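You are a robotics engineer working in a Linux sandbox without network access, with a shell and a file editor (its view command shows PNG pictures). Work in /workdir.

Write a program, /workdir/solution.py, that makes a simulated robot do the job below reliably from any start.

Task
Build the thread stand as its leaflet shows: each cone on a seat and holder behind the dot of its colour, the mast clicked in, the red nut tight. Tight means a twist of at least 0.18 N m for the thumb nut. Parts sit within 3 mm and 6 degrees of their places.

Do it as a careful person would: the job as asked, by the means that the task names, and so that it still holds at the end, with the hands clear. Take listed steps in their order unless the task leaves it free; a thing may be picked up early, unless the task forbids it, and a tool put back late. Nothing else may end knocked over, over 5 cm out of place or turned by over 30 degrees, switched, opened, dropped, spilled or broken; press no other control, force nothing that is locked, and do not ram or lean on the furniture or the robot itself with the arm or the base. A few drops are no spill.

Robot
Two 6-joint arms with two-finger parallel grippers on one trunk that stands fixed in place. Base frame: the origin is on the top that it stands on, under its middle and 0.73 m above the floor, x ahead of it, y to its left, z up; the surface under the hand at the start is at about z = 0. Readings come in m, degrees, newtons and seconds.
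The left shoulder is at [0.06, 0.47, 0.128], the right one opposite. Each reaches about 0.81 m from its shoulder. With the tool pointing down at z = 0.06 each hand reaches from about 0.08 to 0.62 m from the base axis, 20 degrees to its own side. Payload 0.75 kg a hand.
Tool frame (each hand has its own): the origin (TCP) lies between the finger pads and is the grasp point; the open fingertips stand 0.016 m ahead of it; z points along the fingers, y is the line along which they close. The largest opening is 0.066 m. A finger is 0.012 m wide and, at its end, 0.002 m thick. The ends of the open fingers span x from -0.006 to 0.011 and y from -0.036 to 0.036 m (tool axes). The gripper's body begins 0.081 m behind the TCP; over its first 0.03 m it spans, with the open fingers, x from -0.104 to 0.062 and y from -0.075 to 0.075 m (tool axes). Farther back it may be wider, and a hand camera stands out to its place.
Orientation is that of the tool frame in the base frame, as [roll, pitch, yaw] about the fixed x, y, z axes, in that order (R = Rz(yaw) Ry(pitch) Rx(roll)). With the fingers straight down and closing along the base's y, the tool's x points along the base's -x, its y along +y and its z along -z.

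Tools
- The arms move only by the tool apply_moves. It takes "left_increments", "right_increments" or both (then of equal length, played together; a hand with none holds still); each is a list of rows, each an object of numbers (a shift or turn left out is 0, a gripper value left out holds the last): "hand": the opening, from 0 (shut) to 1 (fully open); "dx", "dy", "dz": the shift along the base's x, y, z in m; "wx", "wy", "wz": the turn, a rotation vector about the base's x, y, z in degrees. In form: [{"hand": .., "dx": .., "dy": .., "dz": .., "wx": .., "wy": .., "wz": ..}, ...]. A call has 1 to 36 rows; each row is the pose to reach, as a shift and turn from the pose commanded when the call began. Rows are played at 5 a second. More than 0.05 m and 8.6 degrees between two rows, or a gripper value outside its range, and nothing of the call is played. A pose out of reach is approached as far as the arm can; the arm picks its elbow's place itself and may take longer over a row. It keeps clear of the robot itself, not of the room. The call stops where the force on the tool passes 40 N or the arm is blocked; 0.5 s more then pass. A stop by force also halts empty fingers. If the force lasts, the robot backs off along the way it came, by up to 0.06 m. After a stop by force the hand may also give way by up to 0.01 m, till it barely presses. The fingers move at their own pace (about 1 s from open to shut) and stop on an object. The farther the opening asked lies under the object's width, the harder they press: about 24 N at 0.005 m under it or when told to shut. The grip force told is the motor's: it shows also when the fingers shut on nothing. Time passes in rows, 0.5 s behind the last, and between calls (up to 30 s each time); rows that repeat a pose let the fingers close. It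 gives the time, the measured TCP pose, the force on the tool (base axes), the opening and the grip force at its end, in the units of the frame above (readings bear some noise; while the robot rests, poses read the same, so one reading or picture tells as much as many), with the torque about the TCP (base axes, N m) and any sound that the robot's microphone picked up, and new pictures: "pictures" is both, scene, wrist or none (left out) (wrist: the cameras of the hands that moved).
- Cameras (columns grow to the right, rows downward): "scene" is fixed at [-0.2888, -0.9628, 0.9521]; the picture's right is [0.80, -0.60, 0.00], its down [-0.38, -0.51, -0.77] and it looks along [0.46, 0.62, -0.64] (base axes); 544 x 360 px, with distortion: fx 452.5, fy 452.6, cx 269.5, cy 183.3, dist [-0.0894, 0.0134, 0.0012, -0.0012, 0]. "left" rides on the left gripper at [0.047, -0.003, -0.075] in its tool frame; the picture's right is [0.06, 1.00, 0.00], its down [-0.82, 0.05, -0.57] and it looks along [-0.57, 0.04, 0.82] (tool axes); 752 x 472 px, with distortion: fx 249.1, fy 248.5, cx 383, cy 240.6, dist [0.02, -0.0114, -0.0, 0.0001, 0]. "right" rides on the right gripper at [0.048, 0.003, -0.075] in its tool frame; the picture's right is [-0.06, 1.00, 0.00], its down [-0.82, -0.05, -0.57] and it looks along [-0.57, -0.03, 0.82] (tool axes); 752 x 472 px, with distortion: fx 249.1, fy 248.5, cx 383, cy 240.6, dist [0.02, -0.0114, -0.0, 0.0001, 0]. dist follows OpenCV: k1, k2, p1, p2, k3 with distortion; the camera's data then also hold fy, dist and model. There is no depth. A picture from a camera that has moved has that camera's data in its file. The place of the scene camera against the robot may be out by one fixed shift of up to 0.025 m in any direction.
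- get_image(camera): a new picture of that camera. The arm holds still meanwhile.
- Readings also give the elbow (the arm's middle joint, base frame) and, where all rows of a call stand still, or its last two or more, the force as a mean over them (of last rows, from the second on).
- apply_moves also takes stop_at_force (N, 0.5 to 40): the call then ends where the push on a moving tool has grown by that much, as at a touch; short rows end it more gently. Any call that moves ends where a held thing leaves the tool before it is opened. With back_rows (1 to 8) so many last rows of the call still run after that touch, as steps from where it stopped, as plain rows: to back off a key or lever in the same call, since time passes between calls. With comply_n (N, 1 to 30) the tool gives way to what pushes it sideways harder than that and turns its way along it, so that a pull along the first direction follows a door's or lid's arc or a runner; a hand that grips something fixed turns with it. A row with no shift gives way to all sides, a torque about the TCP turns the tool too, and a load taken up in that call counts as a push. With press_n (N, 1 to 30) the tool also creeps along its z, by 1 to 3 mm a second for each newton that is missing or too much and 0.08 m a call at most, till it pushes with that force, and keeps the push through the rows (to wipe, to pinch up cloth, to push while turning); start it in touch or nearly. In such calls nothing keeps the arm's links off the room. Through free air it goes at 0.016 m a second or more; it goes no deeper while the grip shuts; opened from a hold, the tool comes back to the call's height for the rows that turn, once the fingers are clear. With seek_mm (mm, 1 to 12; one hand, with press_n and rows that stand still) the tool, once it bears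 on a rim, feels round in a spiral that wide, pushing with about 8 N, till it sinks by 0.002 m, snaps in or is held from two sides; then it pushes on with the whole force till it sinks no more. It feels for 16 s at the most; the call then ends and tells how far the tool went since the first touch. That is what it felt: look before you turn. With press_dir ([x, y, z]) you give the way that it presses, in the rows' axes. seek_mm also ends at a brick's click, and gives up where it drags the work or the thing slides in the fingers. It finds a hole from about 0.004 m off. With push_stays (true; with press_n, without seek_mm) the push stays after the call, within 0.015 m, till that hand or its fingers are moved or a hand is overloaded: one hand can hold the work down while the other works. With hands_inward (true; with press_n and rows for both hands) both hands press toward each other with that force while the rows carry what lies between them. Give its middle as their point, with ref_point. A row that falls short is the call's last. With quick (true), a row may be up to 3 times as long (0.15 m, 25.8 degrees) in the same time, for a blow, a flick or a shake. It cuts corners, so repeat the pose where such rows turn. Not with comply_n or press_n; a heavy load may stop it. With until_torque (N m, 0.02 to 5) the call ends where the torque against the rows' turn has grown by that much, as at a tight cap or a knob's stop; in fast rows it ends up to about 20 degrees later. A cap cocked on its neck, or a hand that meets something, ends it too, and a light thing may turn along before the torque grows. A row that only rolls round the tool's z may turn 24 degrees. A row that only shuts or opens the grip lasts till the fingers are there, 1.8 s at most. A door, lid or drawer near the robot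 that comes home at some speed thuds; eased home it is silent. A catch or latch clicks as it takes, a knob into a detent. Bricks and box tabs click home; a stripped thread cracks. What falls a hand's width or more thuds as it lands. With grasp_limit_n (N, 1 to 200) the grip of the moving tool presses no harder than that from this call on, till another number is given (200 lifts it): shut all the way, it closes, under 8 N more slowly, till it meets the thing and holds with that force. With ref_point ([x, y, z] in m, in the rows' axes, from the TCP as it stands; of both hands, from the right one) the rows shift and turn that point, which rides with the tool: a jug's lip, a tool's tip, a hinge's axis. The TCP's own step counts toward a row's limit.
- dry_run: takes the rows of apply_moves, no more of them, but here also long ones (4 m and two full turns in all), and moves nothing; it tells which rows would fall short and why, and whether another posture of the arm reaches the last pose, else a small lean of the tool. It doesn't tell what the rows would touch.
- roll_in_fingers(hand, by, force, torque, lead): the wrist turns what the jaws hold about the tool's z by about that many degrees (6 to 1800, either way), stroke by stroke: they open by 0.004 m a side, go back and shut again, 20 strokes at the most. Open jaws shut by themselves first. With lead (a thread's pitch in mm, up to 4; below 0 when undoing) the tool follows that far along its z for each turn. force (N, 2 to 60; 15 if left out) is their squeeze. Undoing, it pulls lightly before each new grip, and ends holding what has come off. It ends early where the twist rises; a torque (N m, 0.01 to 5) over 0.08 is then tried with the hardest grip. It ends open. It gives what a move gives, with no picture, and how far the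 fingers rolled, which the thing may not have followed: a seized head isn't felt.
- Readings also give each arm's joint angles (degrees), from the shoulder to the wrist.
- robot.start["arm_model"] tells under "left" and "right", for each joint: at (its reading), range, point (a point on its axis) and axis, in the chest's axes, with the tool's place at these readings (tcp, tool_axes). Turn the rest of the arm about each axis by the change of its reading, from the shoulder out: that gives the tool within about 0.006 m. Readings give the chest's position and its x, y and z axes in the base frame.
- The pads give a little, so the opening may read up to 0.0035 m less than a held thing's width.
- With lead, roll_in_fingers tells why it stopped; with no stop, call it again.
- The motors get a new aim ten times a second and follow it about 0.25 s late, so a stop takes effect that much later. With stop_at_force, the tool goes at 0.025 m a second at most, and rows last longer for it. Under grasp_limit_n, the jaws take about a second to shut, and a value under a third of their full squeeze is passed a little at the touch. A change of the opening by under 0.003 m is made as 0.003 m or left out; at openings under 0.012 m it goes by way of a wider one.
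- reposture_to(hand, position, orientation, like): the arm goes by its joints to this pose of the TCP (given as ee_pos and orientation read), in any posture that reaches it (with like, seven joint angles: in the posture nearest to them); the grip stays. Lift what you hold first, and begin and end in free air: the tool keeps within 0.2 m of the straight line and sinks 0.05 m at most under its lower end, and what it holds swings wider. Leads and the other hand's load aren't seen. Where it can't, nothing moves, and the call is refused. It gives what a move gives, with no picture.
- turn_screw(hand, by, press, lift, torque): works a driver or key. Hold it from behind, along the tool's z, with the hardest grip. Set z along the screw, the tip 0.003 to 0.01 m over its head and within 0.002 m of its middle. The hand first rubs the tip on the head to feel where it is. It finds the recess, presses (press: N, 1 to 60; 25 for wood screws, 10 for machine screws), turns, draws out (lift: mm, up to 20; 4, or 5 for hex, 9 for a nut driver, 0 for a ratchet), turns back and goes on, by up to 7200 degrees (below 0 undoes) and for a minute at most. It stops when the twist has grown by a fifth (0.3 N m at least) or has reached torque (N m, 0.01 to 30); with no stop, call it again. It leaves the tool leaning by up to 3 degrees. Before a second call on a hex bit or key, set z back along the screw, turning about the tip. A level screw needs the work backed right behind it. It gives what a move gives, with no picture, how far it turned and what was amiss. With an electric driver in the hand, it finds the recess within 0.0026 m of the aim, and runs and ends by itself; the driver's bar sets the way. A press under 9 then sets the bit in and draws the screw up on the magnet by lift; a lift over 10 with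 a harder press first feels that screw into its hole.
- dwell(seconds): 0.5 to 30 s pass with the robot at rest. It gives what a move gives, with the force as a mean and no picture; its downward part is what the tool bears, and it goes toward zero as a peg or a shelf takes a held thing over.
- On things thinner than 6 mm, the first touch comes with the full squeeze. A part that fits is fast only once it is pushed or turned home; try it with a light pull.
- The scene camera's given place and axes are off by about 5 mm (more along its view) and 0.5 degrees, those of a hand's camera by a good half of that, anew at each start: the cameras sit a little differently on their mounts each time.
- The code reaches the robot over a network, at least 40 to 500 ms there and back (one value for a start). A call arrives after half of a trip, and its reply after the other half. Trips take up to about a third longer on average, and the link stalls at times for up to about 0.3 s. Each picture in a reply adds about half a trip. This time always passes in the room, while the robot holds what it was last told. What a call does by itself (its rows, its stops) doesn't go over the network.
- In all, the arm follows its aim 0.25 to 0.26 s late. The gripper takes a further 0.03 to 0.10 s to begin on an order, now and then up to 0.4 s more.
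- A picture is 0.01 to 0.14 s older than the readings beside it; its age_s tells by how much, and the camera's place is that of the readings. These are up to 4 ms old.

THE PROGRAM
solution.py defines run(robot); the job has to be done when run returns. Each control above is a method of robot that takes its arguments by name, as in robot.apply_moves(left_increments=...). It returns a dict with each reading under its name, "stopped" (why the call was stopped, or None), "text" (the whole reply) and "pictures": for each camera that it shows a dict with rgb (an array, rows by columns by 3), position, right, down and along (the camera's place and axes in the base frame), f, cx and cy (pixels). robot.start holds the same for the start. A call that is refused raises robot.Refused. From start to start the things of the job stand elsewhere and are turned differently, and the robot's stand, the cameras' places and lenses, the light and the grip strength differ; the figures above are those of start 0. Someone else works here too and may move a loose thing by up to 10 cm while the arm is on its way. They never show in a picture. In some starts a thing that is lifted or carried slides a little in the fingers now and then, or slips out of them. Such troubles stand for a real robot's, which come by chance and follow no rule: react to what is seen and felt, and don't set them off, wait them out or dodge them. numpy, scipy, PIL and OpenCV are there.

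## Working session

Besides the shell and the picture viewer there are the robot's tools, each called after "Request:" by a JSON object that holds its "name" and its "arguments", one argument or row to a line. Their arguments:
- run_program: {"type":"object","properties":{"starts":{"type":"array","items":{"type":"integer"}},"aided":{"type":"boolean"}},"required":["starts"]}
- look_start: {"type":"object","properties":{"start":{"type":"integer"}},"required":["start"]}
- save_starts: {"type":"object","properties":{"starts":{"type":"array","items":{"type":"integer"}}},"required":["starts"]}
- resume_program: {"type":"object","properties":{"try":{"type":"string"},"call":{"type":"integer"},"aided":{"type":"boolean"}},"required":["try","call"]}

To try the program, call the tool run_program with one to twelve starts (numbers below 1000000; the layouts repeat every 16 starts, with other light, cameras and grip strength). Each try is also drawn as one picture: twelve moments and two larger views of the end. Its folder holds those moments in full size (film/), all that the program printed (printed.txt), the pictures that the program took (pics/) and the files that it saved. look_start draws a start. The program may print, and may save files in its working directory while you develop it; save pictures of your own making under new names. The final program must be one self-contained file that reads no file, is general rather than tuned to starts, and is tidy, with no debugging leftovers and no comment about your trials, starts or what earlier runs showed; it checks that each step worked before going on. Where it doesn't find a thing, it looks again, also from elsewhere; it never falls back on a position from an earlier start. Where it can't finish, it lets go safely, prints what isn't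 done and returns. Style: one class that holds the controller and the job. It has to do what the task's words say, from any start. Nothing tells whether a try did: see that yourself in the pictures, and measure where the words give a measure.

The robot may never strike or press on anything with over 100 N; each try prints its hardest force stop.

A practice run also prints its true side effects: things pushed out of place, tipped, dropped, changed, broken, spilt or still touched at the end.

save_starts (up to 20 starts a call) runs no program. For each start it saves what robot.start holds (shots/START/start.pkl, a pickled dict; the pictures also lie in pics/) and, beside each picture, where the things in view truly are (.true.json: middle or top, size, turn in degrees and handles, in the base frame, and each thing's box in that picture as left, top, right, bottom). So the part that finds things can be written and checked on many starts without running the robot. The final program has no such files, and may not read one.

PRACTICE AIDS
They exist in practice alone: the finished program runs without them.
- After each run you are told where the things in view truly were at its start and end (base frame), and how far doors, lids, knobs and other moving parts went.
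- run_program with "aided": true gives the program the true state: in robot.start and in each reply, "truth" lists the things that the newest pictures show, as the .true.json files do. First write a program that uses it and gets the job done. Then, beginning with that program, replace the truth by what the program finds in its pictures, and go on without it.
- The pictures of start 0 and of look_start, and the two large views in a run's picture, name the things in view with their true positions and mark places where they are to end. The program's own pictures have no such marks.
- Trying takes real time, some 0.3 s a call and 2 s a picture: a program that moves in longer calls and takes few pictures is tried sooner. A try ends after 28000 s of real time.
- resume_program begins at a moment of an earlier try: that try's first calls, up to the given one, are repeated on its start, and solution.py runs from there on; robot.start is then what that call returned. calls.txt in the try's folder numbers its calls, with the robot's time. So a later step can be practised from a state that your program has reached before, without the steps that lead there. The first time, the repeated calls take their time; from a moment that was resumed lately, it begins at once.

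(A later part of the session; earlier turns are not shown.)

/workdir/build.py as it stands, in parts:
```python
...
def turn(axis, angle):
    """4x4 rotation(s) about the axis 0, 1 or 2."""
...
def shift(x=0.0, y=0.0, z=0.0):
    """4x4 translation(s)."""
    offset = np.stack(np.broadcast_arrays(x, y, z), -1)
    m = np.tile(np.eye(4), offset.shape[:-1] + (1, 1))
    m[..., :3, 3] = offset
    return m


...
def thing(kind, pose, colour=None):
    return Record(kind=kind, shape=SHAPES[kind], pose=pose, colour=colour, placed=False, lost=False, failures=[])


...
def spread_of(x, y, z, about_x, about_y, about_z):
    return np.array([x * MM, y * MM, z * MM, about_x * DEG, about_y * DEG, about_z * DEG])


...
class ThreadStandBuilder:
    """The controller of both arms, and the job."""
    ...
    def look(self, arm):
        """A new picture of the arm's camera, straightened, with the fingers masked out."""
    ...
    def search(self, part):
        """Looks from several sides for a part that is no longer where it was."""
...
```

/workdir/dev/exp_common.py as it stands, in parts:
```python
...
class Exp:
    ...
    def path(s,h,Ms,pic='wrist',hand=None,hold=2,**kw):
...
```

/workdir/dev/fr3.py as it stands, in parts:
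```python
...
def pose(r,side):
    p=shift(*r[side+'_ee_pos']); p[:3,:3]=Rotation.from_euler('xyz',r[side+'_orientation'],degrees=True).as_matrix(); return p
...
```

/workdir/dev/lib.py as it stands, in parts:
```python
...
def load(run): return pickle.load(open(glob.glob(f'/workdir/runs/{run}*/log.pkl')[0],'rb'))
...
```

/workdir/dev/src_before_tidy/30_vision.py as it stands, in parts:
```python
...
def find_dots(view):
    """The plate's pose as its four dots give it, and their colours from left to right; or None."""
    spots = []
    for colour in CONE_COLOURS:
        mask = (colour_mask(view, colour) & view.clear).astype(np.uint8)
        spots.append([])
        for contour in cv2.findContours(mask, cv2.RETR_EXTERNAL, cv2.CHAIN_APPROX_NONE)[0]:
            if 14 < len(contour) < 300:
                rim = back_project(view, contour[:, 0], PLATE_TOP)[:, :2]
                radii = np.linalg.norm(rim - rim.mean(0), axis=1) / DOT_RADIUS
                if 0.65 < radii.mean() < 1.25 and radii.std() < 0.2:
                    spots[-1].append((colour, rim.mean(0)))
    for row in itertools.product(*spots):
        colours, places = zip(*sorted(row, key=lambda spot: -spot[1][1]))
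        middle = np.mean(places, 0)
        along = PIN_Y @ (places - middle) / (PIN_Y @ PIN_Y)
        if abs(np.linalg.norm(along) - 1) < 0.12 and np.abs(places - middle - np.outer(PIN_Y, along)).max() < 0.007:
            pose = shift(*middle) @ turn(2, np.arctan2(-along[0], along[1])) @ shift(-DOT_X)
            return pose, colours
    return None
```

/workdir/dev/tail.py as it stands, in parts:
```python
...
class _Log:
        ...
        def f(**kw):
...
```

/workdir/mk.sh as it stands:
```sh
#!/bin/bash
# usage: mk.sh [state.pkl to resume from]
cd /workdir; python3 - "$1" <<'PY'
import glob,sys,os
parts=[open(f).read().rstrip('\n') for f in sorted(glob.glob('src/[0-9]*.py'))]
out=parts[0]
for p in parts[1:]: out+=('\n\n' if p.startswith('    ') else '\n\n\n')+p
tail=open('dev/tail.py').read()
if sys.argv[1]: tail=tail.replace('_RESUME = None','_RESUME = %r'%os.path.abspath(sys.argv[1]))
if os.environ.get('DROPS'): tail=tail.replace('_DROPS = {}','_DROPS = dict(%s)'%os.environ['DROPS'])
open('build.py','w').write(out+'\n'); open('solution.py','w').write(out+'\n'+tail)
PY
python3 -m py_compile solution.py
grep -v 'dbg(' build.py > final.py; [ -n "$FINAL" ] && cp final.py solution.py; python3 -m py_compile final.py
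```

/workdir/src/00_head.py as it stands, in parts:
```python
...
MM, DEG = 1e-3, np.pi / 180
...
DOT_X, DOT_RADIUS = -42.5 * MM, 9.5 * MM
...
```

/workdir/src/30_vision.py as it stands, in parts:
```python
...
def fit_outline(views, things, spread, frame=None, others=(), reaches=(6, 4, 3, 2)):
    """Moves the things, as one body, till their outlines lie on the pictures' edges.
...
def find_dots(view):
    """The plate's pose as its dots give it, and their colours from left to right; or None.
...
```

Request:
{"name": "run_program", "arguments": {
  "starts": [99,101,102,103,104,105,106,107,108,111]
}}

```text
start 99: the program ran to its end; ended at 735 s after 366 calls; force stops 0; side effects: none; picture: runs/032_start99/film.png
truly, at the start (base frame, m): cone seat middle [0.329, -0.142, 0.006], turned -97.0 degrees; cone holder middle [0.265, -0.068, 0.021], turned -107.0 degrees; overlock thread cone middle [0.276, -0.716, 0.054], turned -92.0 degrees; cone seat middle [0.345, -0.026, 0.006], turned -80.0 degrees; cone holder middle [0.202, -0.179, 0.021], turned -84.0 degrees; overlock thread cone middle [0.546, -0.609, 0.054], turned -123.0 degrees; cone seat middle [0.425, -0.146, 0.006], turned -117.0 degrees; cone holder middle [0.292, -0.359, 0.021], turned -92.0 degrees; overlock thread cone middle [0.282, -0.576, 0.054], turned -88.0 degrees; cone seat middle [0.442, -0.058, 0.006], turned -92.0 degrees; cone holder middle [0.232, -0.25, 0.021], turned -179.0 degrees; overlock thread cone middle [0.416, -0.666, 0.054], turned -119.0 degrees; thread guide bar middle [0.104, -0.218, 0.006], turned -72.0 degrees; brass collar middle [0.287, -0.46, 0.005], turned -136.0 degrees; square mast middle [0.188, -0.591, 0.111], turned -69.0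 degrees; thumb nut middle [0.238, -0.409, 0.008], turned -87.0 degrees
truly, at the end (base frame, m): cone seat middle [0.41, -0.432, 0.018], turned -67.0 degrees; cone holder middle [0.41, -0.246, 0.044], turned -137.0 degrees; overlock thread cone middle [0.41, -0.245, 0.077], turned -2.0 degrees; cone seat middle [0.41, -0.246, 0.018], turned -67.0 degrees; overlock thread cone middle [0.41, -0.328, 0.077], turned -79.0 degrees; cone seat middle [0.411, -0.514, 0.018], turned 152.0 degrees; overlock thread cone middle [0.41, -0.432, 0.077], turned -59.0 degrees; cone seat middle [0.41, -0.328, 0.018], turned -48.0 degrees; overlock thread cone middle [0.411, -0.515, 0.077], turned -75.0 degrees; thread guide bar middle [0.41, -0.38, 0.183], turned -90.0 degrees; brass collar middle [0.41, -0.38, 0.194], turned -75.0 degrees; square mast middle [0.41, -0.38, 0.113], turned 0.0 degrees; thumb nut middle [0.41, -0.38, 0.207], turned -124.0 degrees; return spring middle [0.26, 0.275, 0.013], turned -90.0 degrees; palm knob middle [0.26, 0.205, 0.013], turned -90.0 degrees; mast block middle [0.188, -0.591, 0.02], turned -69.0 degrees
The thread stand is built.
real 504 cpu 28

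start 101: the program ran to its end; ended at 849 s after 392 calls; force stops 0; side effects: none; picture: runs/032_start101/film.png
truly, at the start (base frame, m): cone seat middle [0.306, 0.05, 0.006], turned -105.0 degrees; cone holder middle [0.116, 0.01, 0.021], turned -76.0 degrees; overlock thread cone middle [0.292, -0.531, 0.054], turned -95.0 degrees; cone seat middle [0.386, 0.162, 0.006], turned -109.0 degrees; cone holder middle [0.219, 0.037, 0.021], turned -120.0 degrees; overlock thread cone middle [0.524, -0.508, 0.054], turned 167.0 degrees; cone seat middle [0.387, 0.063, 0.006], turned -97.0 degrees; cone holder middle [0.192, -0.055, 0.021], turned -116.0 degrees; overlock thread cone middle [0.294, -0.383, 0.054], turned -113.0 degrees; cone seat middle [0.49, 0.121, 0.006], turned -116.0 degrees; cone holder middle [0.23, -0.126, 0.021], turned -75.0 degrees; overlock thread cone middle [0.38, -0.457, 0.054], turned -88.0 degrees; thread guide bar middle [0.306, -0.149, 0.006], turned -92.0 degrees; brass collar middle [0.068, -0.109, 0.005], turned -135.0 degrees; square mast middle [0.154, -0.343, 0.111], turned -109.0 degrees; thumb nut middle [0.193, -0.254, 0.008], turned -77.0 degrees
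truly, at the end (base frame, m): cone seat middle [0.41, -0.315, 0.018], turned -105.0 degrees; overlock thread cone middle [0.41, -0.044, 0.077], turned -35.0 degrees; cone seat middle [0.411, -0.046, 0.018], turned -109.0 degrees; overlock thread cone middle [0.41, -0.128, 0.077], turned -147.0 degrees; cone seat middle [0.41, -0.232, 0.018], turned -20.0 degrees; cone holder middle [0.41, -0.232, 0.044], turned -133.0 degrees; overlock thread cone middle [0.411, -0.231, 0.077], turned -98.0 degrees; cone seat middle [0.41, -0.128, 0.018], turned -130.0 degrees; cone holder middle [0.411, -0.314, 0.044], turned -105.0 degrees; overlock thread cone middle [0.411, -0.315, 0.077], turned -73.0 degrees; thread guide bar middle [0.41, -0.18, 0.183], turned -90.0 degrees; square mast middle [0.41, -0.18, 0.113], turned 180.0 degrees; thumb nut middle [0.41, -0.18, 0.207], turned -131.0 degrees; press lever middle [0.325, 0.36, 0.015], turned -90.0 degrees; pivot pin middle [0.405, 0.299, 0.03], turned -90.0 degrees; mast block middle [0.154, -0.344, 0.02], turned -109.0 degrees
The thread stand is built.
real 559 cpu 37

start 102: the program ran to its end; ended at 945 s after 436 calls; force stops 1, the hardest at 40 N; side effects: none; picture: runs/032_start102/film.png
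truly, at the start (base frame, m): cone seat middle [0.31, 0.196, 0.006], turned -86.0 degrees; cone holder middle [0.182, 0.211, 0.021], turned -57.0 degrees; overlock thread cone middle [0.354, -0.448, 0.054], turned -112.0 degrees; cone seat middle [0.365, 0.281, 0.006], turned -107.0 degrees; cone holder middle [0.155, 0.085, 0.021], turned -64.0 degrees; overlock thread cone middle [0.493, -0.457, 0.054], turned -59.0 degrees; cone seat middle [0.387, 0.152, 0.006], turned -84.0 degrees; cone holder middle [0.238, 0.062, 0.021], turned -96.0 degrees; overlock thread cone middle [0.299, -0.355, 0.054], turned -104.0 degrees; cone seat middle [0.584, 0.235, 0.006], turned -103.0 degrees; cone holder middle [0.185, -0.036, 0.021], turned -101.0 degrees; overlock thread cone middle [0.422, -0.336, 0.054], turned -123.0 degrees; thread guide bar middle [0.298, -0.041, 0.006], turned -87.0 degrees; brass collar middle [0.109, -0.069, 0.005], turned -43.0 degrees; square mast middle [0.158, -0.256, 0.111], turned -72.0 degrees; thumb nut middle [0.264, -0.265, 0.008], turned -92.0 degrees
truly, at the end (base frame, m): cone seat middle [0.41, -0.132, 0.018], turned -117.0 degrees; cone holder middle [0.411, 0.054, 0.044], turned -55.0 degrees; overlock thread cone middle [0.411, 0.053, 0.077], turned -82.0 degrees; cone seat middle [0.41, 0.054, 0.018], turned -120.0 degrees; overlock thread cone middle [0.41, -0.029, 0.077], turned -16.0 degrees; cone seat middle [0.41, -0.213, 0.018], turned -35.0 degrees; overlock thread cone middle [0.41, -0.131, 0.077], turned -88.0 degrees; cone seat middle [0.41, -0.028, 0.018], turned -133.0 degrees; cone holder middle [0.41, -0.214, 0.044], turned -145.0 degrees; overlock thread cone middle [0.409, -0.215, 0.077], turned -108.0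 degrees; thread guide bar middle [0.41, -0.08, 0.183], turned -90.0 degrees; brass collar middle [0.41, -0.079, 0.194], turned -43.0 degrees; square mast middle [0.41, -0.08, 0.113], turned -90.0 degrees; thumb nut middle [0.41, -0.08, 0.207], turned -119.0 degrees; press ram middle [0.405, 0.449, 0.054], turned -90.0 degrees; pivot pin middle [0.405, 0.399, 0.03], turned -90.0 degrees
Starting the step anew: the seat slipped out of the fingers.
The thread stand is built.
real 630 cpu 41

start 103: the program ran to its end; ended at 814 s after 410 calls; force stops 0; side effects: none; picture: runs/032_start103/film.png
truly, at the start (base frame, m): cone seat middle [0.315, 0.05, 0.006], turned -89.0 degrees; cone holder middle [0.138, -0.018, 0.021], turned -89.0 degrees; overlock thread cone middle [0.396, -0.537, 0.054], turned -80.0 degrees; cone seat middle [0.37, 0.159, 0.006], turned -53.0 degrees; cone holder middle [0.202, 0.041, 0.021], turned -89.0 degrees; overlock thread cone middle [0.541, -0.533, 0.054], turned -116.0 degrees; cone seat middle [0.466, 0.035, 0.006], turned -102.0 degrees; cone holder middle [0.226, -0.017, 0.021], turned -124.0 degrees; overlock thread cone middle [0.341, -0.393, 0.054], turned -102.0 degrees; cone seat middle [0.56, 0.124, 0.006], turned -80.0 degrees; cone holder middle [0.182, -0.128, 0.021], turned -111.0 degrees; overlock thread cone middle [0.445, -0.42, 0.054], turned -74.0 degrees; thread guide bar middle [0.303, -0.144, 0.006], turned -92.0 degrees; brass collar middle [0.482, -0.356, 0.005], turned -71.0 degrees; square mast middle [0.257, -0.408, 0.111], turned -76.0 degrees; thumb nut middle [0.225, -0.185, 0.008], turned -13.0 degrees
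truly, at the end (base frame, m): cone seat middle [0.41, -0.232, 0.018], turned -31.0 degrees; cone holder middle [0.411, -0.232, 0.044], turned -103.0 degrees; overlock thread cone middle [0.41, -0.044, 0.077], turned -20.0 degrees; cone seat middle [0.411, -0.046, 0.018], turned -68.0 degrees; overlock thread cone middle [0.411, -0.128, 0.077], turned -68.0 degrees; cone seat middle [0.41, -0.313, 0.018], turned 124.0 degrees; cone holder middle [0.41, -0.127, 0.044], turned -109.0 degrees; overlock thread cone middle [0.411, -0.232, 0.077], turned -87.0 degrees; cone seat middle [0.41, -0.128, 0.018], turned -110.0 degrees; cone holder middle [0.41, -0.313, 0.044], turned -157.0 degrees; overlock thread cone middle [0.41, -0.313, 0.077], turned -45.0 degrees; thread guide bar middle [0.41, -0.18, 0.183], turned -90.0 degrees; brass collar middle [0.41, -0.179, 0.194], turned -72.0 degrees; square mast middle [0.41, -0.18, 0.113], turned -90.0 degrees; thumb nut middle [0.41, -0.18, 0.207], turned -38.0 degrees; mast block middle [0.256, -0.408, 0.02], turned -76.0 degrees
Starting the step anew: the seat is not where it was.
The thread stand is built.
real 555 cpu 49

start 104: the program ran to its end; ended at 846 s after 366 calls; force stops 0; side effects: none; picture: runs/032_start104/film.png
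truly, at the start (base frame, m): cone seat middle [0.337, 0.0, 0.006], turned -74.0 degrees; cone holder middle [0.301, 0.117, 0.021], turned -58.0 degrees; overlock thread cone middle [0.329, -0.57, 0.054], turned -69.0 degrees; cone seat middle [0.376, 0.099, 0.006], turned -115.0 degrees; cone holder middle [0.228, -0.026, 0.021], turned -126.0 degrees; overlock thread cone middle [0.437, -0.572, 0.054], turned -57.0 degrees; cone seat middle [0.469, 0.017, 0.006], turned -112.0 degrees; cone holder middle [0.162, -0.142, 0.021], turned -53.0 degrees; overlock thread cone middle [0.343, -0.482, 0.054], turned -107.0 degrees; cone seat middle [0.483, 0.148, 0.006], turned 147.0 degrees; cone holder middle [0.304, -0.162, 0.021], turned -123.0 degrees; overlock thread cone middle [0.469, -0.487, 0.054], turned -98.0 degrees; thread guide bar middle [0.099, -0.262, 0.006], turned 93.0 degrees; brass collar middle [0.483, -0.414, 0.005], turned 57.0 degrees; square mast middle [0.22, -0.461, 0.111], turned -58.0 degrees; thumb nut middle [0.29, -0.313, 0.008], turned 168.0 degrees
truly, at the end (base frame, m): cone seat middle [0.41, -0.364, 0.018], turned -106.0 degrees; overlock thread cone middle [0.411, -0.097, 0.077], turned 36.0 degrees; cone seat middle [0.41, -0.178, 0.018], turned -100.0 degrees; overlock thread cone middle [0.409, -0.178, 0.077], turned -12.0 degrees; cone seat middle [0.41, -0.282, 0.018], turned -96.0 degrees; overlock thread cone middle [0.411, -0.281, 0.077], turned -78.0 degrees; cone seat middle [0.41, -0.096, 0.018], turned 73.0 degrees; cone holder middle [0.41, -0.364, 0.044], turned -150.0 degrees; overlock thread cone middle [0.41, -0.364, 0.077], turned -68.0 degrees; thread guide bar middle [0.41, -0.23, 0.183], turned 90.0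 degrees; square mast middle [0.41, -0.23, 0.113], turned -90.0 degrees; thumb nut middle [0.41, -0.23, 0.207], turned 101.0 degrees; palm knob middle [0.26, 0.355, 0.013], turned -90.0 degrees; mast block middle [0.22, -0.462, 0.02], turned -58.0 degrees; return spring middle [0.26, 0.425, 0.013], turned -90.0 degrees; press ram middle [0.405, 0.299, 0.054], turned -90.0 degrees
The thread stand is built.
real 567 cpu 39

start 105: the program ran to its end; ended at 905 s after 417 calls; force stops 0; side effects: none; picture: runs/032_start105/film.png
truly, at the start (base frame, m): cone seat middle [0.321, 0.101, 0.006], turned -95.0 degrees; cone holder middle [0.203, 0.124, 0.021], turned -85.0 degrees; overlock thread cone middle [0.399, -0.495, 0.054], turned -91.0 degrees; cone seat middle [0.396, 0.234, 0.006], turned -93.0 degrees; cone holder middle [0.174, -0.037, 0.021], turned -122.0 degrees; overlock thread cone middle [0.604, -0.392, 0.054], turned -104.0 degrees; cone seat middle [0.415, 0.091, 0.006], turned -87.0 degrees; cone holder middle [0.212, 0.036, 0.021], turned -106.0 degrees; overlock thread cone middle [0.366, -0.393, 0.054], turned -68.0 degrees; cone seat middle [0.516, 0.207, 0.006], turned 90.0 degrees; cone holder middle [0.21, -0.126, 0.021], turned -85.0 degrees; overlock thread cone middle [0.472, -0.412, 0.054], turned -98.0 degrees; thread guide bar middle [0.308, -0.132, 0.006], turned -90.0 degrees; brass collar middle [0.154, -0.165, 0.005], turned 144.0 degrees; square mast middle [0.241, -0.374, 0.111], turned -97.0 degrees; thumb nut middle [0.227, -0.187, 0.008], turned -83.0 degrees
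truly, at the end (base frame, m): cone seat middle [0.41, -0.182, 0.018], turned -129.0 degrees; cone holder middle [0.41, 0.004, 0.044], turned -56.0 degrees; overlock thread cone middle [0.409, 0.004, 0.077], turned -45.0 degrees; cone seat middle [0.41, 0.005, 0.018], turned -146.0 degrees; overlock thread cone middle [0.411, -0.077, 0.077], turned -57.0 degrees; cone seat middle [0.41, -0.263, 0.018], turned -117.0 degrees; overlock thread cone middle [0.411, -0.181, 0.077], turned -38.0 degrees; cone seat middle [0.411, -0.078, 0.018], turned 30.0 degrees; cone holder middle [0.409, -0.264, 0.044], turned -115.0 degrees; overlock thread cone middle [0.408, -0.264, 0.077], turned -83.0 degrees; thread guide bar middle [0.41, -0.13, 0.183], turned -90.0 degrees; square mast middle [0.41, -0.13, 0.113], turned -90.0 degrees; thumb nut middle [0.41, -0.13, 0.207], turned -139.0 degrees; mast block middle [0.241, -0.374, 0.02], turned -97.0 degrees; press ram middle [0.405, 0.399, 0.054], turned -90.0 degrees; palm knob middle [0.26, 0.455, 0.013], turned -90.0 degrees
The thread stand is built.
real 594 cpu 35

start 106: the program ran to its end; ended at 940 s after 452 calls; force stops 0; side effects: none; picture: runs/032_start106/film.png
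truly, at the start (base frame, m): cone seat middle [0.355, 0.149, 0.006], turned -91.0 degrees; cone holder middle [0.168, 0.082, 0.021], turned -122.0 degrees; overlock thread cone middle [0.361, -0.432, 0.054], turned -82.0 degrees; cone seat middle [0.314, 0.223, 0.006], turned -92.0 degrees; cone holder middle [0.265, 0.14, 0.021], turned -94.0 degrees; overlock thread cone middle [0.526, -0.439, 0.054], turned -128.0 degrees; cone seat middle [0.44, 0.159, 0.006], turned -95.0 degrees; cone holder middle [0.175, -0.01, 0.021], turned -100.0 degrees; overlock thread cone middle [0.368, -0.348, 0.054], turned -80.0 degrees; cone seat middle [0.469, 0.259, 0.006], turned -84.0 degrees; cone holder middle [0.243, -0.081, 0.021], turned -111.0 degrees; overlock thread cone middle [0.447, -0.321, 0.054], turned -88.0 degrees; thread guide bar middle [0.299, -0.045, 0.006], turned -88.0 degrees; brass collar middle [0.076, -0.139, 0.005], turned -39.0 degrees; square mast middle [0.268, -0.333, 0.111], turned -73.0 degrees; thumb nut middle [0.295, -0.251, 0.008], turned 117.0 degrees
truly, at the end (base frame, m): cone seat middle [0.411, -0.214, 0.018], turned -151.0 degrees; overlock thread cone middle [0.411, 0.055, 0.077], turned -66.0 degrees; cone seat middle [0.41, -0.027, 0.018], turned -76.0 degrees; cone holder middle [0.41, 0.055, 0.044], turned -90.0 degrees; overlock thread cone middle [0.41, -0.028, 0.077], turned -83.0 degrees; cone seat middle [0.41, -0.131, 0.018], turned -81.0 degrees; overlock thread cone middle [0.411, -0.131, 0.077], turned -54.0 degrees; cone seat middle [0.41, 0.054, 0.018], turned -128.0 degrees; cone holder middle [0.41, -0.214, 0.044], turned -124.0 degrees; overlock thread cone middle [0.41, -0.215, 0.077], turned -68.0 degrees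; thread guide bar middle [0.41, -0.08, 0.183], turned -90.0 degrees; brass collar middle [0.41, -0.08, 0.194], turned -69.0 degrees; square mast middle [0.41, -0.08, 0.113], turned -1.0 degrees; thumb nut middle [0.41, -0.08, 0.207], turned 51.0 degrees; mast block middle [0.267, -0.333, 0.02], turned -73.0 degrees; press ram middle [0.405, 0.449, 0.054], turned -90.0 degrees
Starting the step anew: the cone slipped out of the fingers.
The thread stand is built.
real 631 cpu 46

start 107: the program ran to its end; ended at 935 s after 404 calls; force stops 0; side effects: none; picture: runs/032_start107/film.png
truly, at the start (base frame, m): cone seat middle [0.264, 0.096, 0.006], turned -113.0 degrees; cone holder middle [0.291, 0.185, 0.021], turned -107.0 degrees; overlock thread cone middle [0.278, -0.44, 0.054], turned -61.0 degrees; cone seat middle [0.272, 0.28, 0.006], turned -70.0 degrees; cone holder middle [0.157, 0.164, 0.021], turned -75.0 degrees; overlock thread cone middle [0.494, -0.437, 0.054], turned -69.0 degrees; cone seat middle [0.375, 0.162, 0.006], turned -103.0 degrees; cone holder middle [0.243, -0.027, 0.021], turned -84.0 degrees; overlock thread cone middle [0.296, -0.352, 0.054], turned 168.0 degrees; cone seat middle [0.449, 0.259, 0.006], turned -2.0 degrees; cone holder middle [0.188, 0.034, 0.021], turned -84.0 degrees; overlock thread cone middle [0.384, -0.346, 0.054], turned -94.0 degrees; thread guide bar middle [0.123, -0.048, 0.006], turned -97.0 degrees; brass collar middle [0.196, -0.426, 0.005], turned -103.0 degrees; square mast middle [0.192, -0.313, 0.111], turned -67.0 degrees; thumb nut middle [0.191, -0.123, 0.008], turned -95.0 degrees
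truly, at the end (base frame, m): cone seat middle [0.36, -0.214, 0.018], turned -86.0 degrees; cone holder middle [0.36, 0.055, 0.044], turned -106.0 degrees; overlock thread cone middle [0.36, 0.056, 0.077], turned -15.0 degrees; cone seat middle [0.36, 0.055, 0.018], turned -85.0 degrees; cone holder middle [0.36, -0.028, 0.044], turned -60.0 degrees; overlock thread cone middle [0.36, -0.028, 0.077], turned -24.0 degrees; cone seat middle [0.361, -0.132, 0.018], turned -148.0 degrees; cone holder middle [0.361, -0.214, 0.044], turned -113.0 degrees; overlock thread cone middle [0.36, -0.131, 0.077], turned -162.0 degrees; cone seat middle [0.36, -0.027, 0.018], turned -17.0 degrees; overlock thread cone middle [0.362, -0.214, 0.077], turned -78.0 degrees; thread guide bar middle [0.36, -0.08, 0.183], turned -90.0 degrees; brass collar middle [0.36, -0.08, 0.194], turned 153.0 degrees; square mast middle [0.36, -0.08, 0.113], turned 0.0 degrees; thumb nut middle [0.36, -0.08, 0.207], turned -120.0 degrees; press ram middle [0.355, 0.449, 0.054], turned -90.0 degrees
The thread stand is built.
real 589 cpu 31

start 108: the program ran to its end; ended at 800 s after 404 calls; force stops 0; side effects: none; picture: runs/032_start108/film.png
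truly, at the start (base frame, m): cone seat middle [0.335, 0.091, 0.006], turned -82.0 degrees; cone holder middle [0.173, 0.131, 0.021], turned 112.0 degrees; overlock thread cone middle [0.343, -0.494, 0.054], turned -94.0 degrees; cone seat middle [0.363, 0.204, 0.006], turned -87.0 degrees; cone holder middle [0.302, -0.004, 0.021], turned -121.0 degrees; overlock thread cone middle [0.573, -0.433, 0.054], turned -93.0 degrees; cone seat middle [0.411, 0.098, 0.006], turned -85.0 degrees; cone holder middle [0.288, -0.084, 0.021], turned -89.0 degrees; overlock thread cone middle [0.376, -0.361, 0.054], turned -88.0 degrees; cone seat middle [0.464, 0.226, 0.006], turned 26.0 degrees; cone holder middle [0.242, -0.02, 0.021], turned -89.0 degrees; overlock thread cone middle [0.471, -0.396, 0.054], turned -96.0 degrees; thread guide bar middle [0.148, -0.088, 0.006], turned 73.0 degrees; brass collar middle [0.481, -0.193, 0.005], turned 79.0 degrees; square mast middle [0.245, -0.326, 0.111], turned -114.0 degrees; thumb nut middle [0.303, -0.187, 0.008], turned 7.0 degrees
truly, at the end (base frame, m): cone seat middle [0.41, -0.264, 0.018], turned 159.0 degrees; cone holder middle [0.41, 0.005, 0.044], turned 127.0 degrees; overlock thread cone middle [0.41, 0.005, 0.077], turned -34.0 degrees; cone seat middle [0.41, -0.078, 0.018], turned -147.0 degrees; cone holder middle [0.41, -0.077, 0.044], turned -92.0 degrees; overlock thread cone middle [0.411, -0.078, 0.077], turned -48.0 degrees; cone seat middle [0.41, -0.182, 0.018], turned -11.0 degrees; cone holder middle [0.411, -0.264, 0.044], turned -103.0 degrees; overlock thread cone middle [0.41, -0.181, 0.077], turned -59.0 degrees; cone seat middle [0.41, 0.005, 0.018], turned 11.0 degrees; cone holder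 middle [0.41, -0.182, 0.044], turned -104.0 degrees; overlock thread cone middle [0.41, -0.264, 0.077], turned -67.0 degrees; thread guide bar middle [0.41, -0.13, 0.183], turned 90.0 degrees; brass collar middle [0.41, -0.129, 0.194], turned 19.0 degrees; square mast middle [0.41, -0.13, 0.113], turned -90.0 degrees; thumb nut middle [0.41, -0.13, 0.207], turned -105.0 degrees
The thread stand is built.
real 550 cpu 34

start 111: the program ran to its end; ended at 967 s after 402 calls; force stops 0; side effects: none; picture: runs/032_start111/film.png
truly, at the start (base frame, m): cone seat middle [0.328, 0.052, 0.006], turned -95.0 degrees; cone holder middle [0.172, 0.09, 0.021], turned -59.0 degrees; overlock thread cone middle [0.351, -0.541, 0.054], turned -105.0 degrees; cone seat middle [0.34, 0.135, 0.006], turned -87.0 degrees; cone holder middle [0.312, -0.108, 0.021], turned -104.0 degrees; overlock thread cone middle [0.582, -0.504, 0.054], turned -80.0 degrees; cone seat middle [0.497, 0.052, 0.006], turned -73.0 degrees; cone holder middle [0.22, -0.02, 0.021], turned -87.0 degrees; overlock thread cone middle [0.329, -0.429, 0.054], turned -100.0 degrees; cone seat middle [0.472, 0.132, 0.006], turned -89.0 degrees; cone holder middle [0.214, -0.106, 0.021], turned -89.0 degrees; overlock thread cone middle [0.436, -0.448, 0.054], turned -73.0 degrees; thread guide bar middle [0.125, -0.131, 0.006], turned 100.0 degrees; brass collar middle [0.209, -0.439, 0.005], turned -26.0 degrees; square mast middle [0.237, -0.34, 0.111], turned -112.0 degrees; thumb nut middle [0.295, -0.212, 0.008], turned -95.0 degrees
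truly, at the end (base frame, m): cone seat middle [0.41, -0.315, 0.018], turned -123.0 degrees; cone holder middle [0.41, -0.046, 0.044], turned -73.0 degrees; overlock thread cone middle [0.409, -0.046, 0.077], turned -45.0 degrees; cone seat middle [0.41, -0.046, 0.018], turned -72.0 degrees; cone holder middle [0.41, -0.232, 0.044], turned -74.0 degrees; overlock thread cone middle [0.41, -0.127, 0.077], turned 116.0 degrees; cone seat middle [0.409, -0.232, 0.018], turned 3.0 degrees; cone holder middle [0.41, -0.128, 0.044], turned -87.0 degrees; overlock thread cone middle [0.41, -0.232, 0.077], turned -69.0 degrees; cone seat middle [0.41, -0.128, 0.018], turned -45.0 degrees; cone holder middle [0.411, -0.314, 0.044], turned -119.0 degrees; overlock thread cone middle [0.411, -0.314, 0.077], turned -42.0 degrees; thread guide bar middle [0.41, -0.18, 0.183], turned 90.0 degrees; brass collar middle [0.41, -0.18, 0.194], turned 51.0 degrees; square mast middle [0.41, -0.18, 0.113], turned 179.0 degrees; thumb nut middle [0.41, -0.18, 0.207], turned -163.0 degrees
The thread stand is built.
real 609 cpu 46
```

```bash
cd /workdir && cp build.py dev/build_032.py; awk 'length>120' final.py; python3 dev/summ.py 032 | cut -c1-620 | sed 's/; the c[a-z]*>/>/g'; grep -B6 -A3 "passed its limit" runs/032_start102/dbg.txt | cut -c1-150; grep -c BORNE runs/032*/dbg.txt | tr '\n' ' '
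```

```text
                best, found = score, (shift(*middle) @ turn(2, np.arctan2(-along[0], along[1])) @ shift(-DOT_X), colours)
032_start99 se se10 <47 grasp [0 0 3]> se <65 grasp [ 0 -1  3]> se <84 grasp [0 1 3]> ho ho ho ho co co co-12 co ma ba <259 grasp [1 1 6]> co-12 <286 hand 0.85 [ -1   0   6   0 -11   0]> <297 placed 0.92 [-1  0 -3  0  0  0]> nu <304 grasp [1 0 3]> <355 the torque grew by the amount asked> TIGHT True 

032_start101 seL20 seL20>t nr se nr nr se30 se20 ho10 <135 placed 0.72 [0 0 3 0 0 0]> ho ho ho co10 co <218 hand 0.84 [ 1 -1 20  0  0  0]> co co ma <264 again 0.52 [ 2.08 -3.03 -10.89]> ba20 co10 nu <385 the torque grew by the amount asked> TIGHT True 

032_start102 seL seL20 seL10>t se nr nr seL10>t <109 the held thing left the tool> <109 SB the seat slipped out of the fingers> <111 again 0.6 [ 23.62 7.91 -117.49]> <113 again 0.73 [ 22.76 10.9 -117.35]> <113 F 0.88 [254  27  12  17]> se-20 hoL ho10 ho10 ho co30 np np co10 co co ma10 <press 22> ba10 co10 nu10 <413 the force on the tool passed its limit at > <415 the torque grew by the amount asked> <429 the torque grew by the amount asked> TIGHT True 

032_start103 seL20 seL20>t se se10 <84 again 1.0 [16.63 78.42 -1.38]> <84 SB the seat is not where it was> se30 <94 grasp [ 1 -2 -3]> se20 nr nr nr nr ho10 <145 placed 0.84 [-1  0  3  0  0  0]> ho ho ho co10 co co-12 co ma ba10 co20 nu <400 the torque grew by the amount asked> TIGHT True 

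032_start104 seL30 se20 nr nr nr nr se20 se ho30 ho ho ho co co co co ma ba <268 hand 0.87 [ 2  0 -1  0 -8  1]> co-12 nu <357 the torque grew by the amount asked> TIGHT True 

032_start105 seL10 seL30 se20 seL>t se10 hoL10 ho ho ho co20 co10 co co ma <282 again 0.44 [ -0.68 2.93 -11.13]> <300 placed 0.68 [-1  0  4  0  0  1]> ba co10 nu <409 the torque grew by the amount asked> TIGHT True 

032_start106 seL seL20 seL10>t se se30 nr nr nr nr hoL ho10 ho ho co30 np np co20 co co <260 the held thing left the tool> <260 SB the cone slipped out of the fingers> <262 again 0.59 [ 20.95 -38.28 -84.45]> <264 again 0.64 [ 18.53 -38.64 -85.44]> <264 F 0.94 [ 441 -302   53    0]> co10 ma10 <press 22> ba20 <318 blocked 11> co20 nu20 <441 the torque grew by the amount asked> TIGHT True 

032_start107 seL seL10 seL30 se20 nr nr <92 grasp [1 0 3]> hoL hoL10 <141 placed 0.73 [0 0 3 0 0 0]> ho ho co20 np co10 co co ma <press 22> ba10 co-12 <295 again 0.79 [0.13 0.1 1.97]> nu <377 the torque grew by the amount asked> <391 the torque grew by the amount asked> TIGHT True 

032_start108 seL10 seL30 se30 se20 hoL10 ho ho ho co>t co20 co10 co co ma <press 22> ba10 co10 nu <395 the torque grew by the amount asked> TIGHT True 

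032_start111 seL20 seL>t se10 nr nr nr nr se30 nr nr nr nr se10 <114 hand 0.94 [0 4 0 0 0 0]> ho10 <143 placed 0.75 [ 0 -1  3  0  0  0]> ho ho ho co10 co-12 co co ma ba co nu <392 the torque grew by the amount asked> TIGHT True 

[384 805s] turn 23 [403.04 -82.91 200.27] 77 [-16.1, -22.0, -6.4] 0.08 0.0308
[388 820s] turn 24 [403.19 -82.71 200.4 ] 77 [-17.0, -21.3, -7.0] 0.05 0.0299
[394 836s] turn 24 [404.21 -83.17 201.69] 77 [-15.0, -19.8, -4.6] 0.0 0.0308
[399 855s] turn 24 [403.98 -83.09 200.09] 77 [-14.7, -20.0, -4.9] 0.06 0.0306
[404 873s] turn 25 [403.21 -82.88 198.79] 83 [-16.7, -21.1, -7.2] 0.04 0.0308
[408 890s] turn 25 [402.76 -82.62 199.04] 83 [-15.4, -19.5, -6.1] 0.08 0.0308
[413 901s] STOP apply_moves stopped in row 1 (right hand): the force on the tool passed its limit at 40 N (the readings are from after the stop); the 
[415 911s] STOP apply_moves stopped in row 23 (right hand): the torque grew by the amount asked; the commanded pose is now the measured one
[415 911s] turn 25 [402.17 -82.93 201.46] 59 [14.0, 18.8, 15.6] -0.32 0.0304
[416 912s] tight 0.2 61
runs/032_start101/dbg.txt:0 runs/032_start102/dbg.txt:0 runs/032_start103/dbg.txt:0 runs/032_start104/dbg.txt:0 runs/032_start105/dbg.txt:0 runs/032_start106/dbg.txt:0 runs/032_start107/dbg.txt:0 runs/032_start108/dbg.txt:0 runs/032_start111/dbg.txt:0 runs/032_start99/dbg.txt:6 
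```

```bash
cd /workdir && grep -A40 "\[413 " runs/032_start102/dbg.txt | cut -c1-130; for d in runs/03[12]*; do echo -n "$d: "; grep " tight " $d/dbg.txt | awk '{printf "%s ", $4}'; echo; done; dev/x <<'EOF'
import re,collections
S=collections.Counter()
for d in sorted(glob.glob('/workdir/runs/03[12]*')):
    calls=pickle.load(open(d+'/log.pkl','rb'))
    for n,k,r in calls:
        for l in r['text'].split('\n'):
            if re.search('sound|heard|crack|thud|snap|click',l): S[re.sub(r'[\d.]+','#',l)[:100]]+=1
print(S)
calls=load('032_start102')
for i in range(409,416): n,k,r=calls[i]; print(i,len(k['right_increments']),k['right_increments'][0].get('hand'),r['right_contact_force'],r['right_width'],r['right_grip_force'])
EOF
```

```text
[413 901s] STOP apply_moves stopped in row 1 (right hand): the force on the tool passed its limit at 40 N (the readings are from a
[415 911s] STOP apply_moves stopped in row 23 (right hand): the torque grew by the amount asked; the commanded pose is now the mea
[415 911s] turn 25 [402.17 -82.93 201.46] 59 [14.0, 18.8, 15.6] -0.32 0.0304
[416 912s] tight 0.2 61
[417 914s] tight 0.32 63
[418 915s] tight 0.38 67
[419 916s] tight 0.29 70
[420 917s] tight 0.27 73
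[421 918s] tight 0.05 76
[422 920s] tight 0.13 79
[423 921s] tight 0.11 82
[429 933s] STOP apply_moves stopped in row 3 (right hand): the torque grew by the amount asked; the commanded pose is now the meas
[429 933s] turn 25 [403.12 -82.15 197.15] -90 [-21.3, -18.0, -11.2] -0.32 0.0301
[430 934s] tight 0.27 -89
[431 935s] tight 0.4 -87
[432 936s] tight 0.41 -85
[432 936s] TIGHT True
[435 940s] placed 0.94 [ 0.71 -0.08 -0.19  0.    0.03  0.  ]
runs/031_start2030: 0.3 0.32 0.42 0.45 
runs/031_start2035: 0.17 0.17 0.2 0.27 0.26 0.35 0.43 
runs/031_start2047: 0.12 0.14 0.16 0.19 0.23 0.29 0.31 0.32 0.34 0.39 
runs/031_start2051: 0.21 0.27 0.26 0.3 0.36 0.35 
runs/031_start2061: 0.22 0.19 0.26 0.28 0.28 0.34 0.35 
runs/031_start2065: 0.21 0.35 0.44 
runs/031_start2096: 0.28 0.32 0.38 
runs/031_start99: 0.26 0.31 0.29 0.35 0.43 
runs/032_start101: 0.3 0.45 0.45 
runs/032_start102: 0.2 0.32 0.38 0.29 0.27 0.05 0.13 0.11 0.27 0.4 0.41 
runs/032_start103: 0.2 0.29 0.31 0.32 0.39 0.42 
runs/032_start104: 0.21 0.28 0.27 0.32 0.36 
runs/032_start105: 0.33 0.3 0.42 0.5 
runs/032_start106: 0.16 0.14 0.28 0.32 0.31 0.37 0.39 
runs/032_start107: 0.21 0.3 0.31 0.27 0.32 0.3 0.14 0.35 0.17 0.32 0.32 0.17 0.28 0.2 0.39 0.44 
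runs/032_start108: 0.15 0.21 0.28 0.33 0.36 
runs/032_start111: 0.16 0.24 0.32 0.3 0.33 0.33 
runs/032_start99: 0.17 0.18 0.26 0.26 0.26 0.33 0.34 
Counter({'heard: snap': 18})
409 2 0.6515151515151514 [-15.4, -19.0, -11.6] 0.0429 0.0
410 25 None [-20.9, -19.7, -12.4] 0.0429 0.0
411 2 None [8.6, 6.1, 8.4] 0.0429 0.1
412 2 None [22.4, 19.8, 9.7] 0.0429 0.1
413 2 0.0 [-20.3, -17.9, -17.4] 0.0308 24.6
414 2 0.0 [-11.8, -11.2, -5.5] 0.0308 24.7
415 25 None [14.0, 18.8, 15.6] 0.0304 25.5
```

```bash
cd /workdir && cat > /tmp/e.py <<'EOF'
def sub(path, old, new):
    s = open(path).read()
    assert s.count(old) == 1, (path, old, s.count(old))
    open(path, 'w').write(s.replace(old, new))
sub('src/30_vision.py','''                best, found = score, (shift(*middle) @ turn(2, np.arctan2(-along[0], along[1])) @ shift(-DOT_X), colours)
''','''                pose = shift(*middle) @ turn(2, np.arctan2(-along[0], along[1])) @ shift(-DOT_X)
                best, found = score, (pose, colours)
''')
EOF
python3 /tmp/e.py; ./mk.sh; dev/x <<'EOF'
rows=[]
for d in sorted(glob.glob('/workdir/shots/*'),key=lambda d:int(os.path.basename(d))):
    n=int(os.path.basename(d)); st=pickle.load(open(d+'/start.pkl','rb')); r=[n]
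    b=ThreadStandBuilder(One(st))
    for side in ('left','right'):
        im=st['pictures'][side]['rgb'].astype(np.float32)[...,1]
        noise=np.median(np.abs(im-cv2.medianBlur(im,3))[:150]) + np.mean(np.abs(im-cv2.medianBlur(im,3))[:150].clip(0,8))
        g=lambda s:np.percentile(np.hypot(*np.gradient(cv2.GaussianBlur(im,(0,0),s))),99.5)
        v=b.look(b.arms[side]); f=find_dots(v); tilt=0
        if f:
            fit=fit_outline([v],[thing('plate',f[0])],spread_of(15,15,15,3,3,3),None,(),(12,9,7,5,4,3,2,2)); tilt=np.arccos(fit.pose[2,2])/DEG if fit.support>.5 else -1
        r+=[noise,g(.5)/g(2.5),tilt,np.linalg.norm(b.arms[side].finger_views[0][3:])/DEG]
    rows.append(r)
rows=np.array(rows)
for k,name in enumerate(['noiseL','sharpL','tiltL','mountL','noiseR','sharpR','tiltR','mountR'],1):
    o=np.argsort(rows[:,k]); print(name,np.percentile(rows[:,k],[5,50,95]),[(int(rows[i,0]),round(float(rows[i,k]),2)) for i in [*o[:3],*o[-3:]]])
G=[]
for d in sorted(glob.glob('/workdir/runs/0[23]*/log.pkl')):
    calls=pickle.load(open(d,'rb')); G.append((max(r['right_grip_force'] for n,k,r in calls),d[-22:-8]))
print(sorted(G)[:4],sorted(G)[-3:],len(G))
EOF
```

```text
noiseL [0.35 0.72 2.24] [(2037, 0.29), (2079, 0.32), (2047, 0.34), (2001, 2.32), (8, 2.36), (6, 2.38)]
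sharpL [2.08 2.47 3.06] [(2097, 1.88), (2079, 1.88), (2023, 1.98), (2043, 3.31), (2025, 3.37), (2035, 3.45)]
tiltL [0.   2.02 4.21] [(3, 0.0), (2006, 0.0), (2003, 0.0), (13, 4.46), (2047, 4.5), (2079, 4.76)]
mountL [0.06 0.14 0.28] [(2018, 0.02), (2075, 0.04), (2003, 0.05), (2022, 0.34), (2000, 0.34), (2063, 0.34)]
noiseR [0.39 0.74 2.32] [(2067, 0.35), (2094, 0.36), (2031, 0.36), (7, 2.35), (2030, 2.41), (2083, 2.41)]
sharpR [2.26 2.83 3.48] [(3, 2.0), (2003, 2.09), (2070, 2.09), (2069, 3.59), (2096, 3.6), (2018, 3.64)]
tiltR [0.56 2.37 5.2 ] [(2, 0.0), (2041, 0.0), (2074, 0.0), (14, 5.32), (2062, 5.4), (2037, 5.81)]
mountR [0.07 0.14 0.28] [(2044, 0.02), (2024, 0.04), (1, 0.04), (2019, 0.33), (2037, 0.34), (2097, 0.38)]
[(0.2, 'ns/025_start99'), (21.5, 'ns/023_start52'), (22.6, 'ns/022_start13'), (22.7, 'ns/022_start14')] [(33.9, 's/032_start101'), (34.0, '/031_start2047'), (34.3, 'ns/022_start34')] 46
```

```bash
cd /workdir && FINAL=1 ./mk.sh && cmp final.py solution.py && awk 'length>120' solution.py | wc -l && grep -nE "dbg|open\(|pickle|truth|trial|start [0-9]" solution.py; grep -n "#" solution.py | cut -c1-150; md5sum solution.py
```

```text
0
18:# The arm.  Joints: waist, shoulder, elbow, roll, pitch, spin.
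28:SHOULDER_GUARD = 0.082  # the robot keeps the gripper's body this far from its own shoulder
29:TOUCH = 14  # N upward: more than the joints' friction makes the force read in free air
35:STEEP_LEAN = 35 * DEG  # beyond it, a push tilts the wrist and so jams the part on its pin
37:NUDGES = ((0, 0), (0, 0), (2, 0), (-2, 0), (0, 2), (0, -2), (4, 0), (-4, 0), (6.5, 0), (-6.5, 0))  # mm
39:# One finger in mm: along the tool's x, outward from its pad, along the tool's z.
47:# The stand, in its plate's frame: x ahead, y along the pins, z up from the table.
51:MAST_FOOT = 10.5 * MM  # above the table, while the mast waits in its wooden block
53:TIGHT = 0.32  # N m, well above the 0.18 asked for
58:# Ranges of log(R/G), log(B/G) and G, with the table's wood as the white reference.
75:# ---------------------------------------------------------------- geometry
134:# ---------------------------------------------------------------- arm kinematics
180:# ---------------------------------------------------------------- shapes (given in mm)
265:# turns: the shape's symmetry (0: round); grip: the height at which it is taken; falls and askew: the
266:# tilts in degrees at which it may lie after a fall, flat or propped on something.
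302:# Balls (link, centre, radius) that enclose the arm and the gripper's body.
384:# ---------------------------------------------------------------- pictures
619:        self.floor = 0.24  # the hands stay above the tallest part until all are found
621:    # ------------------------------------------------------------ the arms' state
660:    # ------------------------------------------------------------ moving
748:    # ------------------------------------------------------------ keeping clear
867:    # ------------------------------------------------------------ seeing
1016:    # ------------------------------------------------------------ finding the parts
1101:        if part.kind == "mast":  # upright, it mirrors the table
1191:    # ------------------------------------------------------------ planning a grasp
1306:            direct.cost += 20  # taken up from the table, it hides its foot; its block is the easier aim
1326:    # ------------------------------------------------------------ taking a part
1415:    # ------------------------------------------------------------ putting it in place
1606:    # ------------------------------------------------------------ the job
f4d07856a168be7bf460f9dacd7438f0  solution.py
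```

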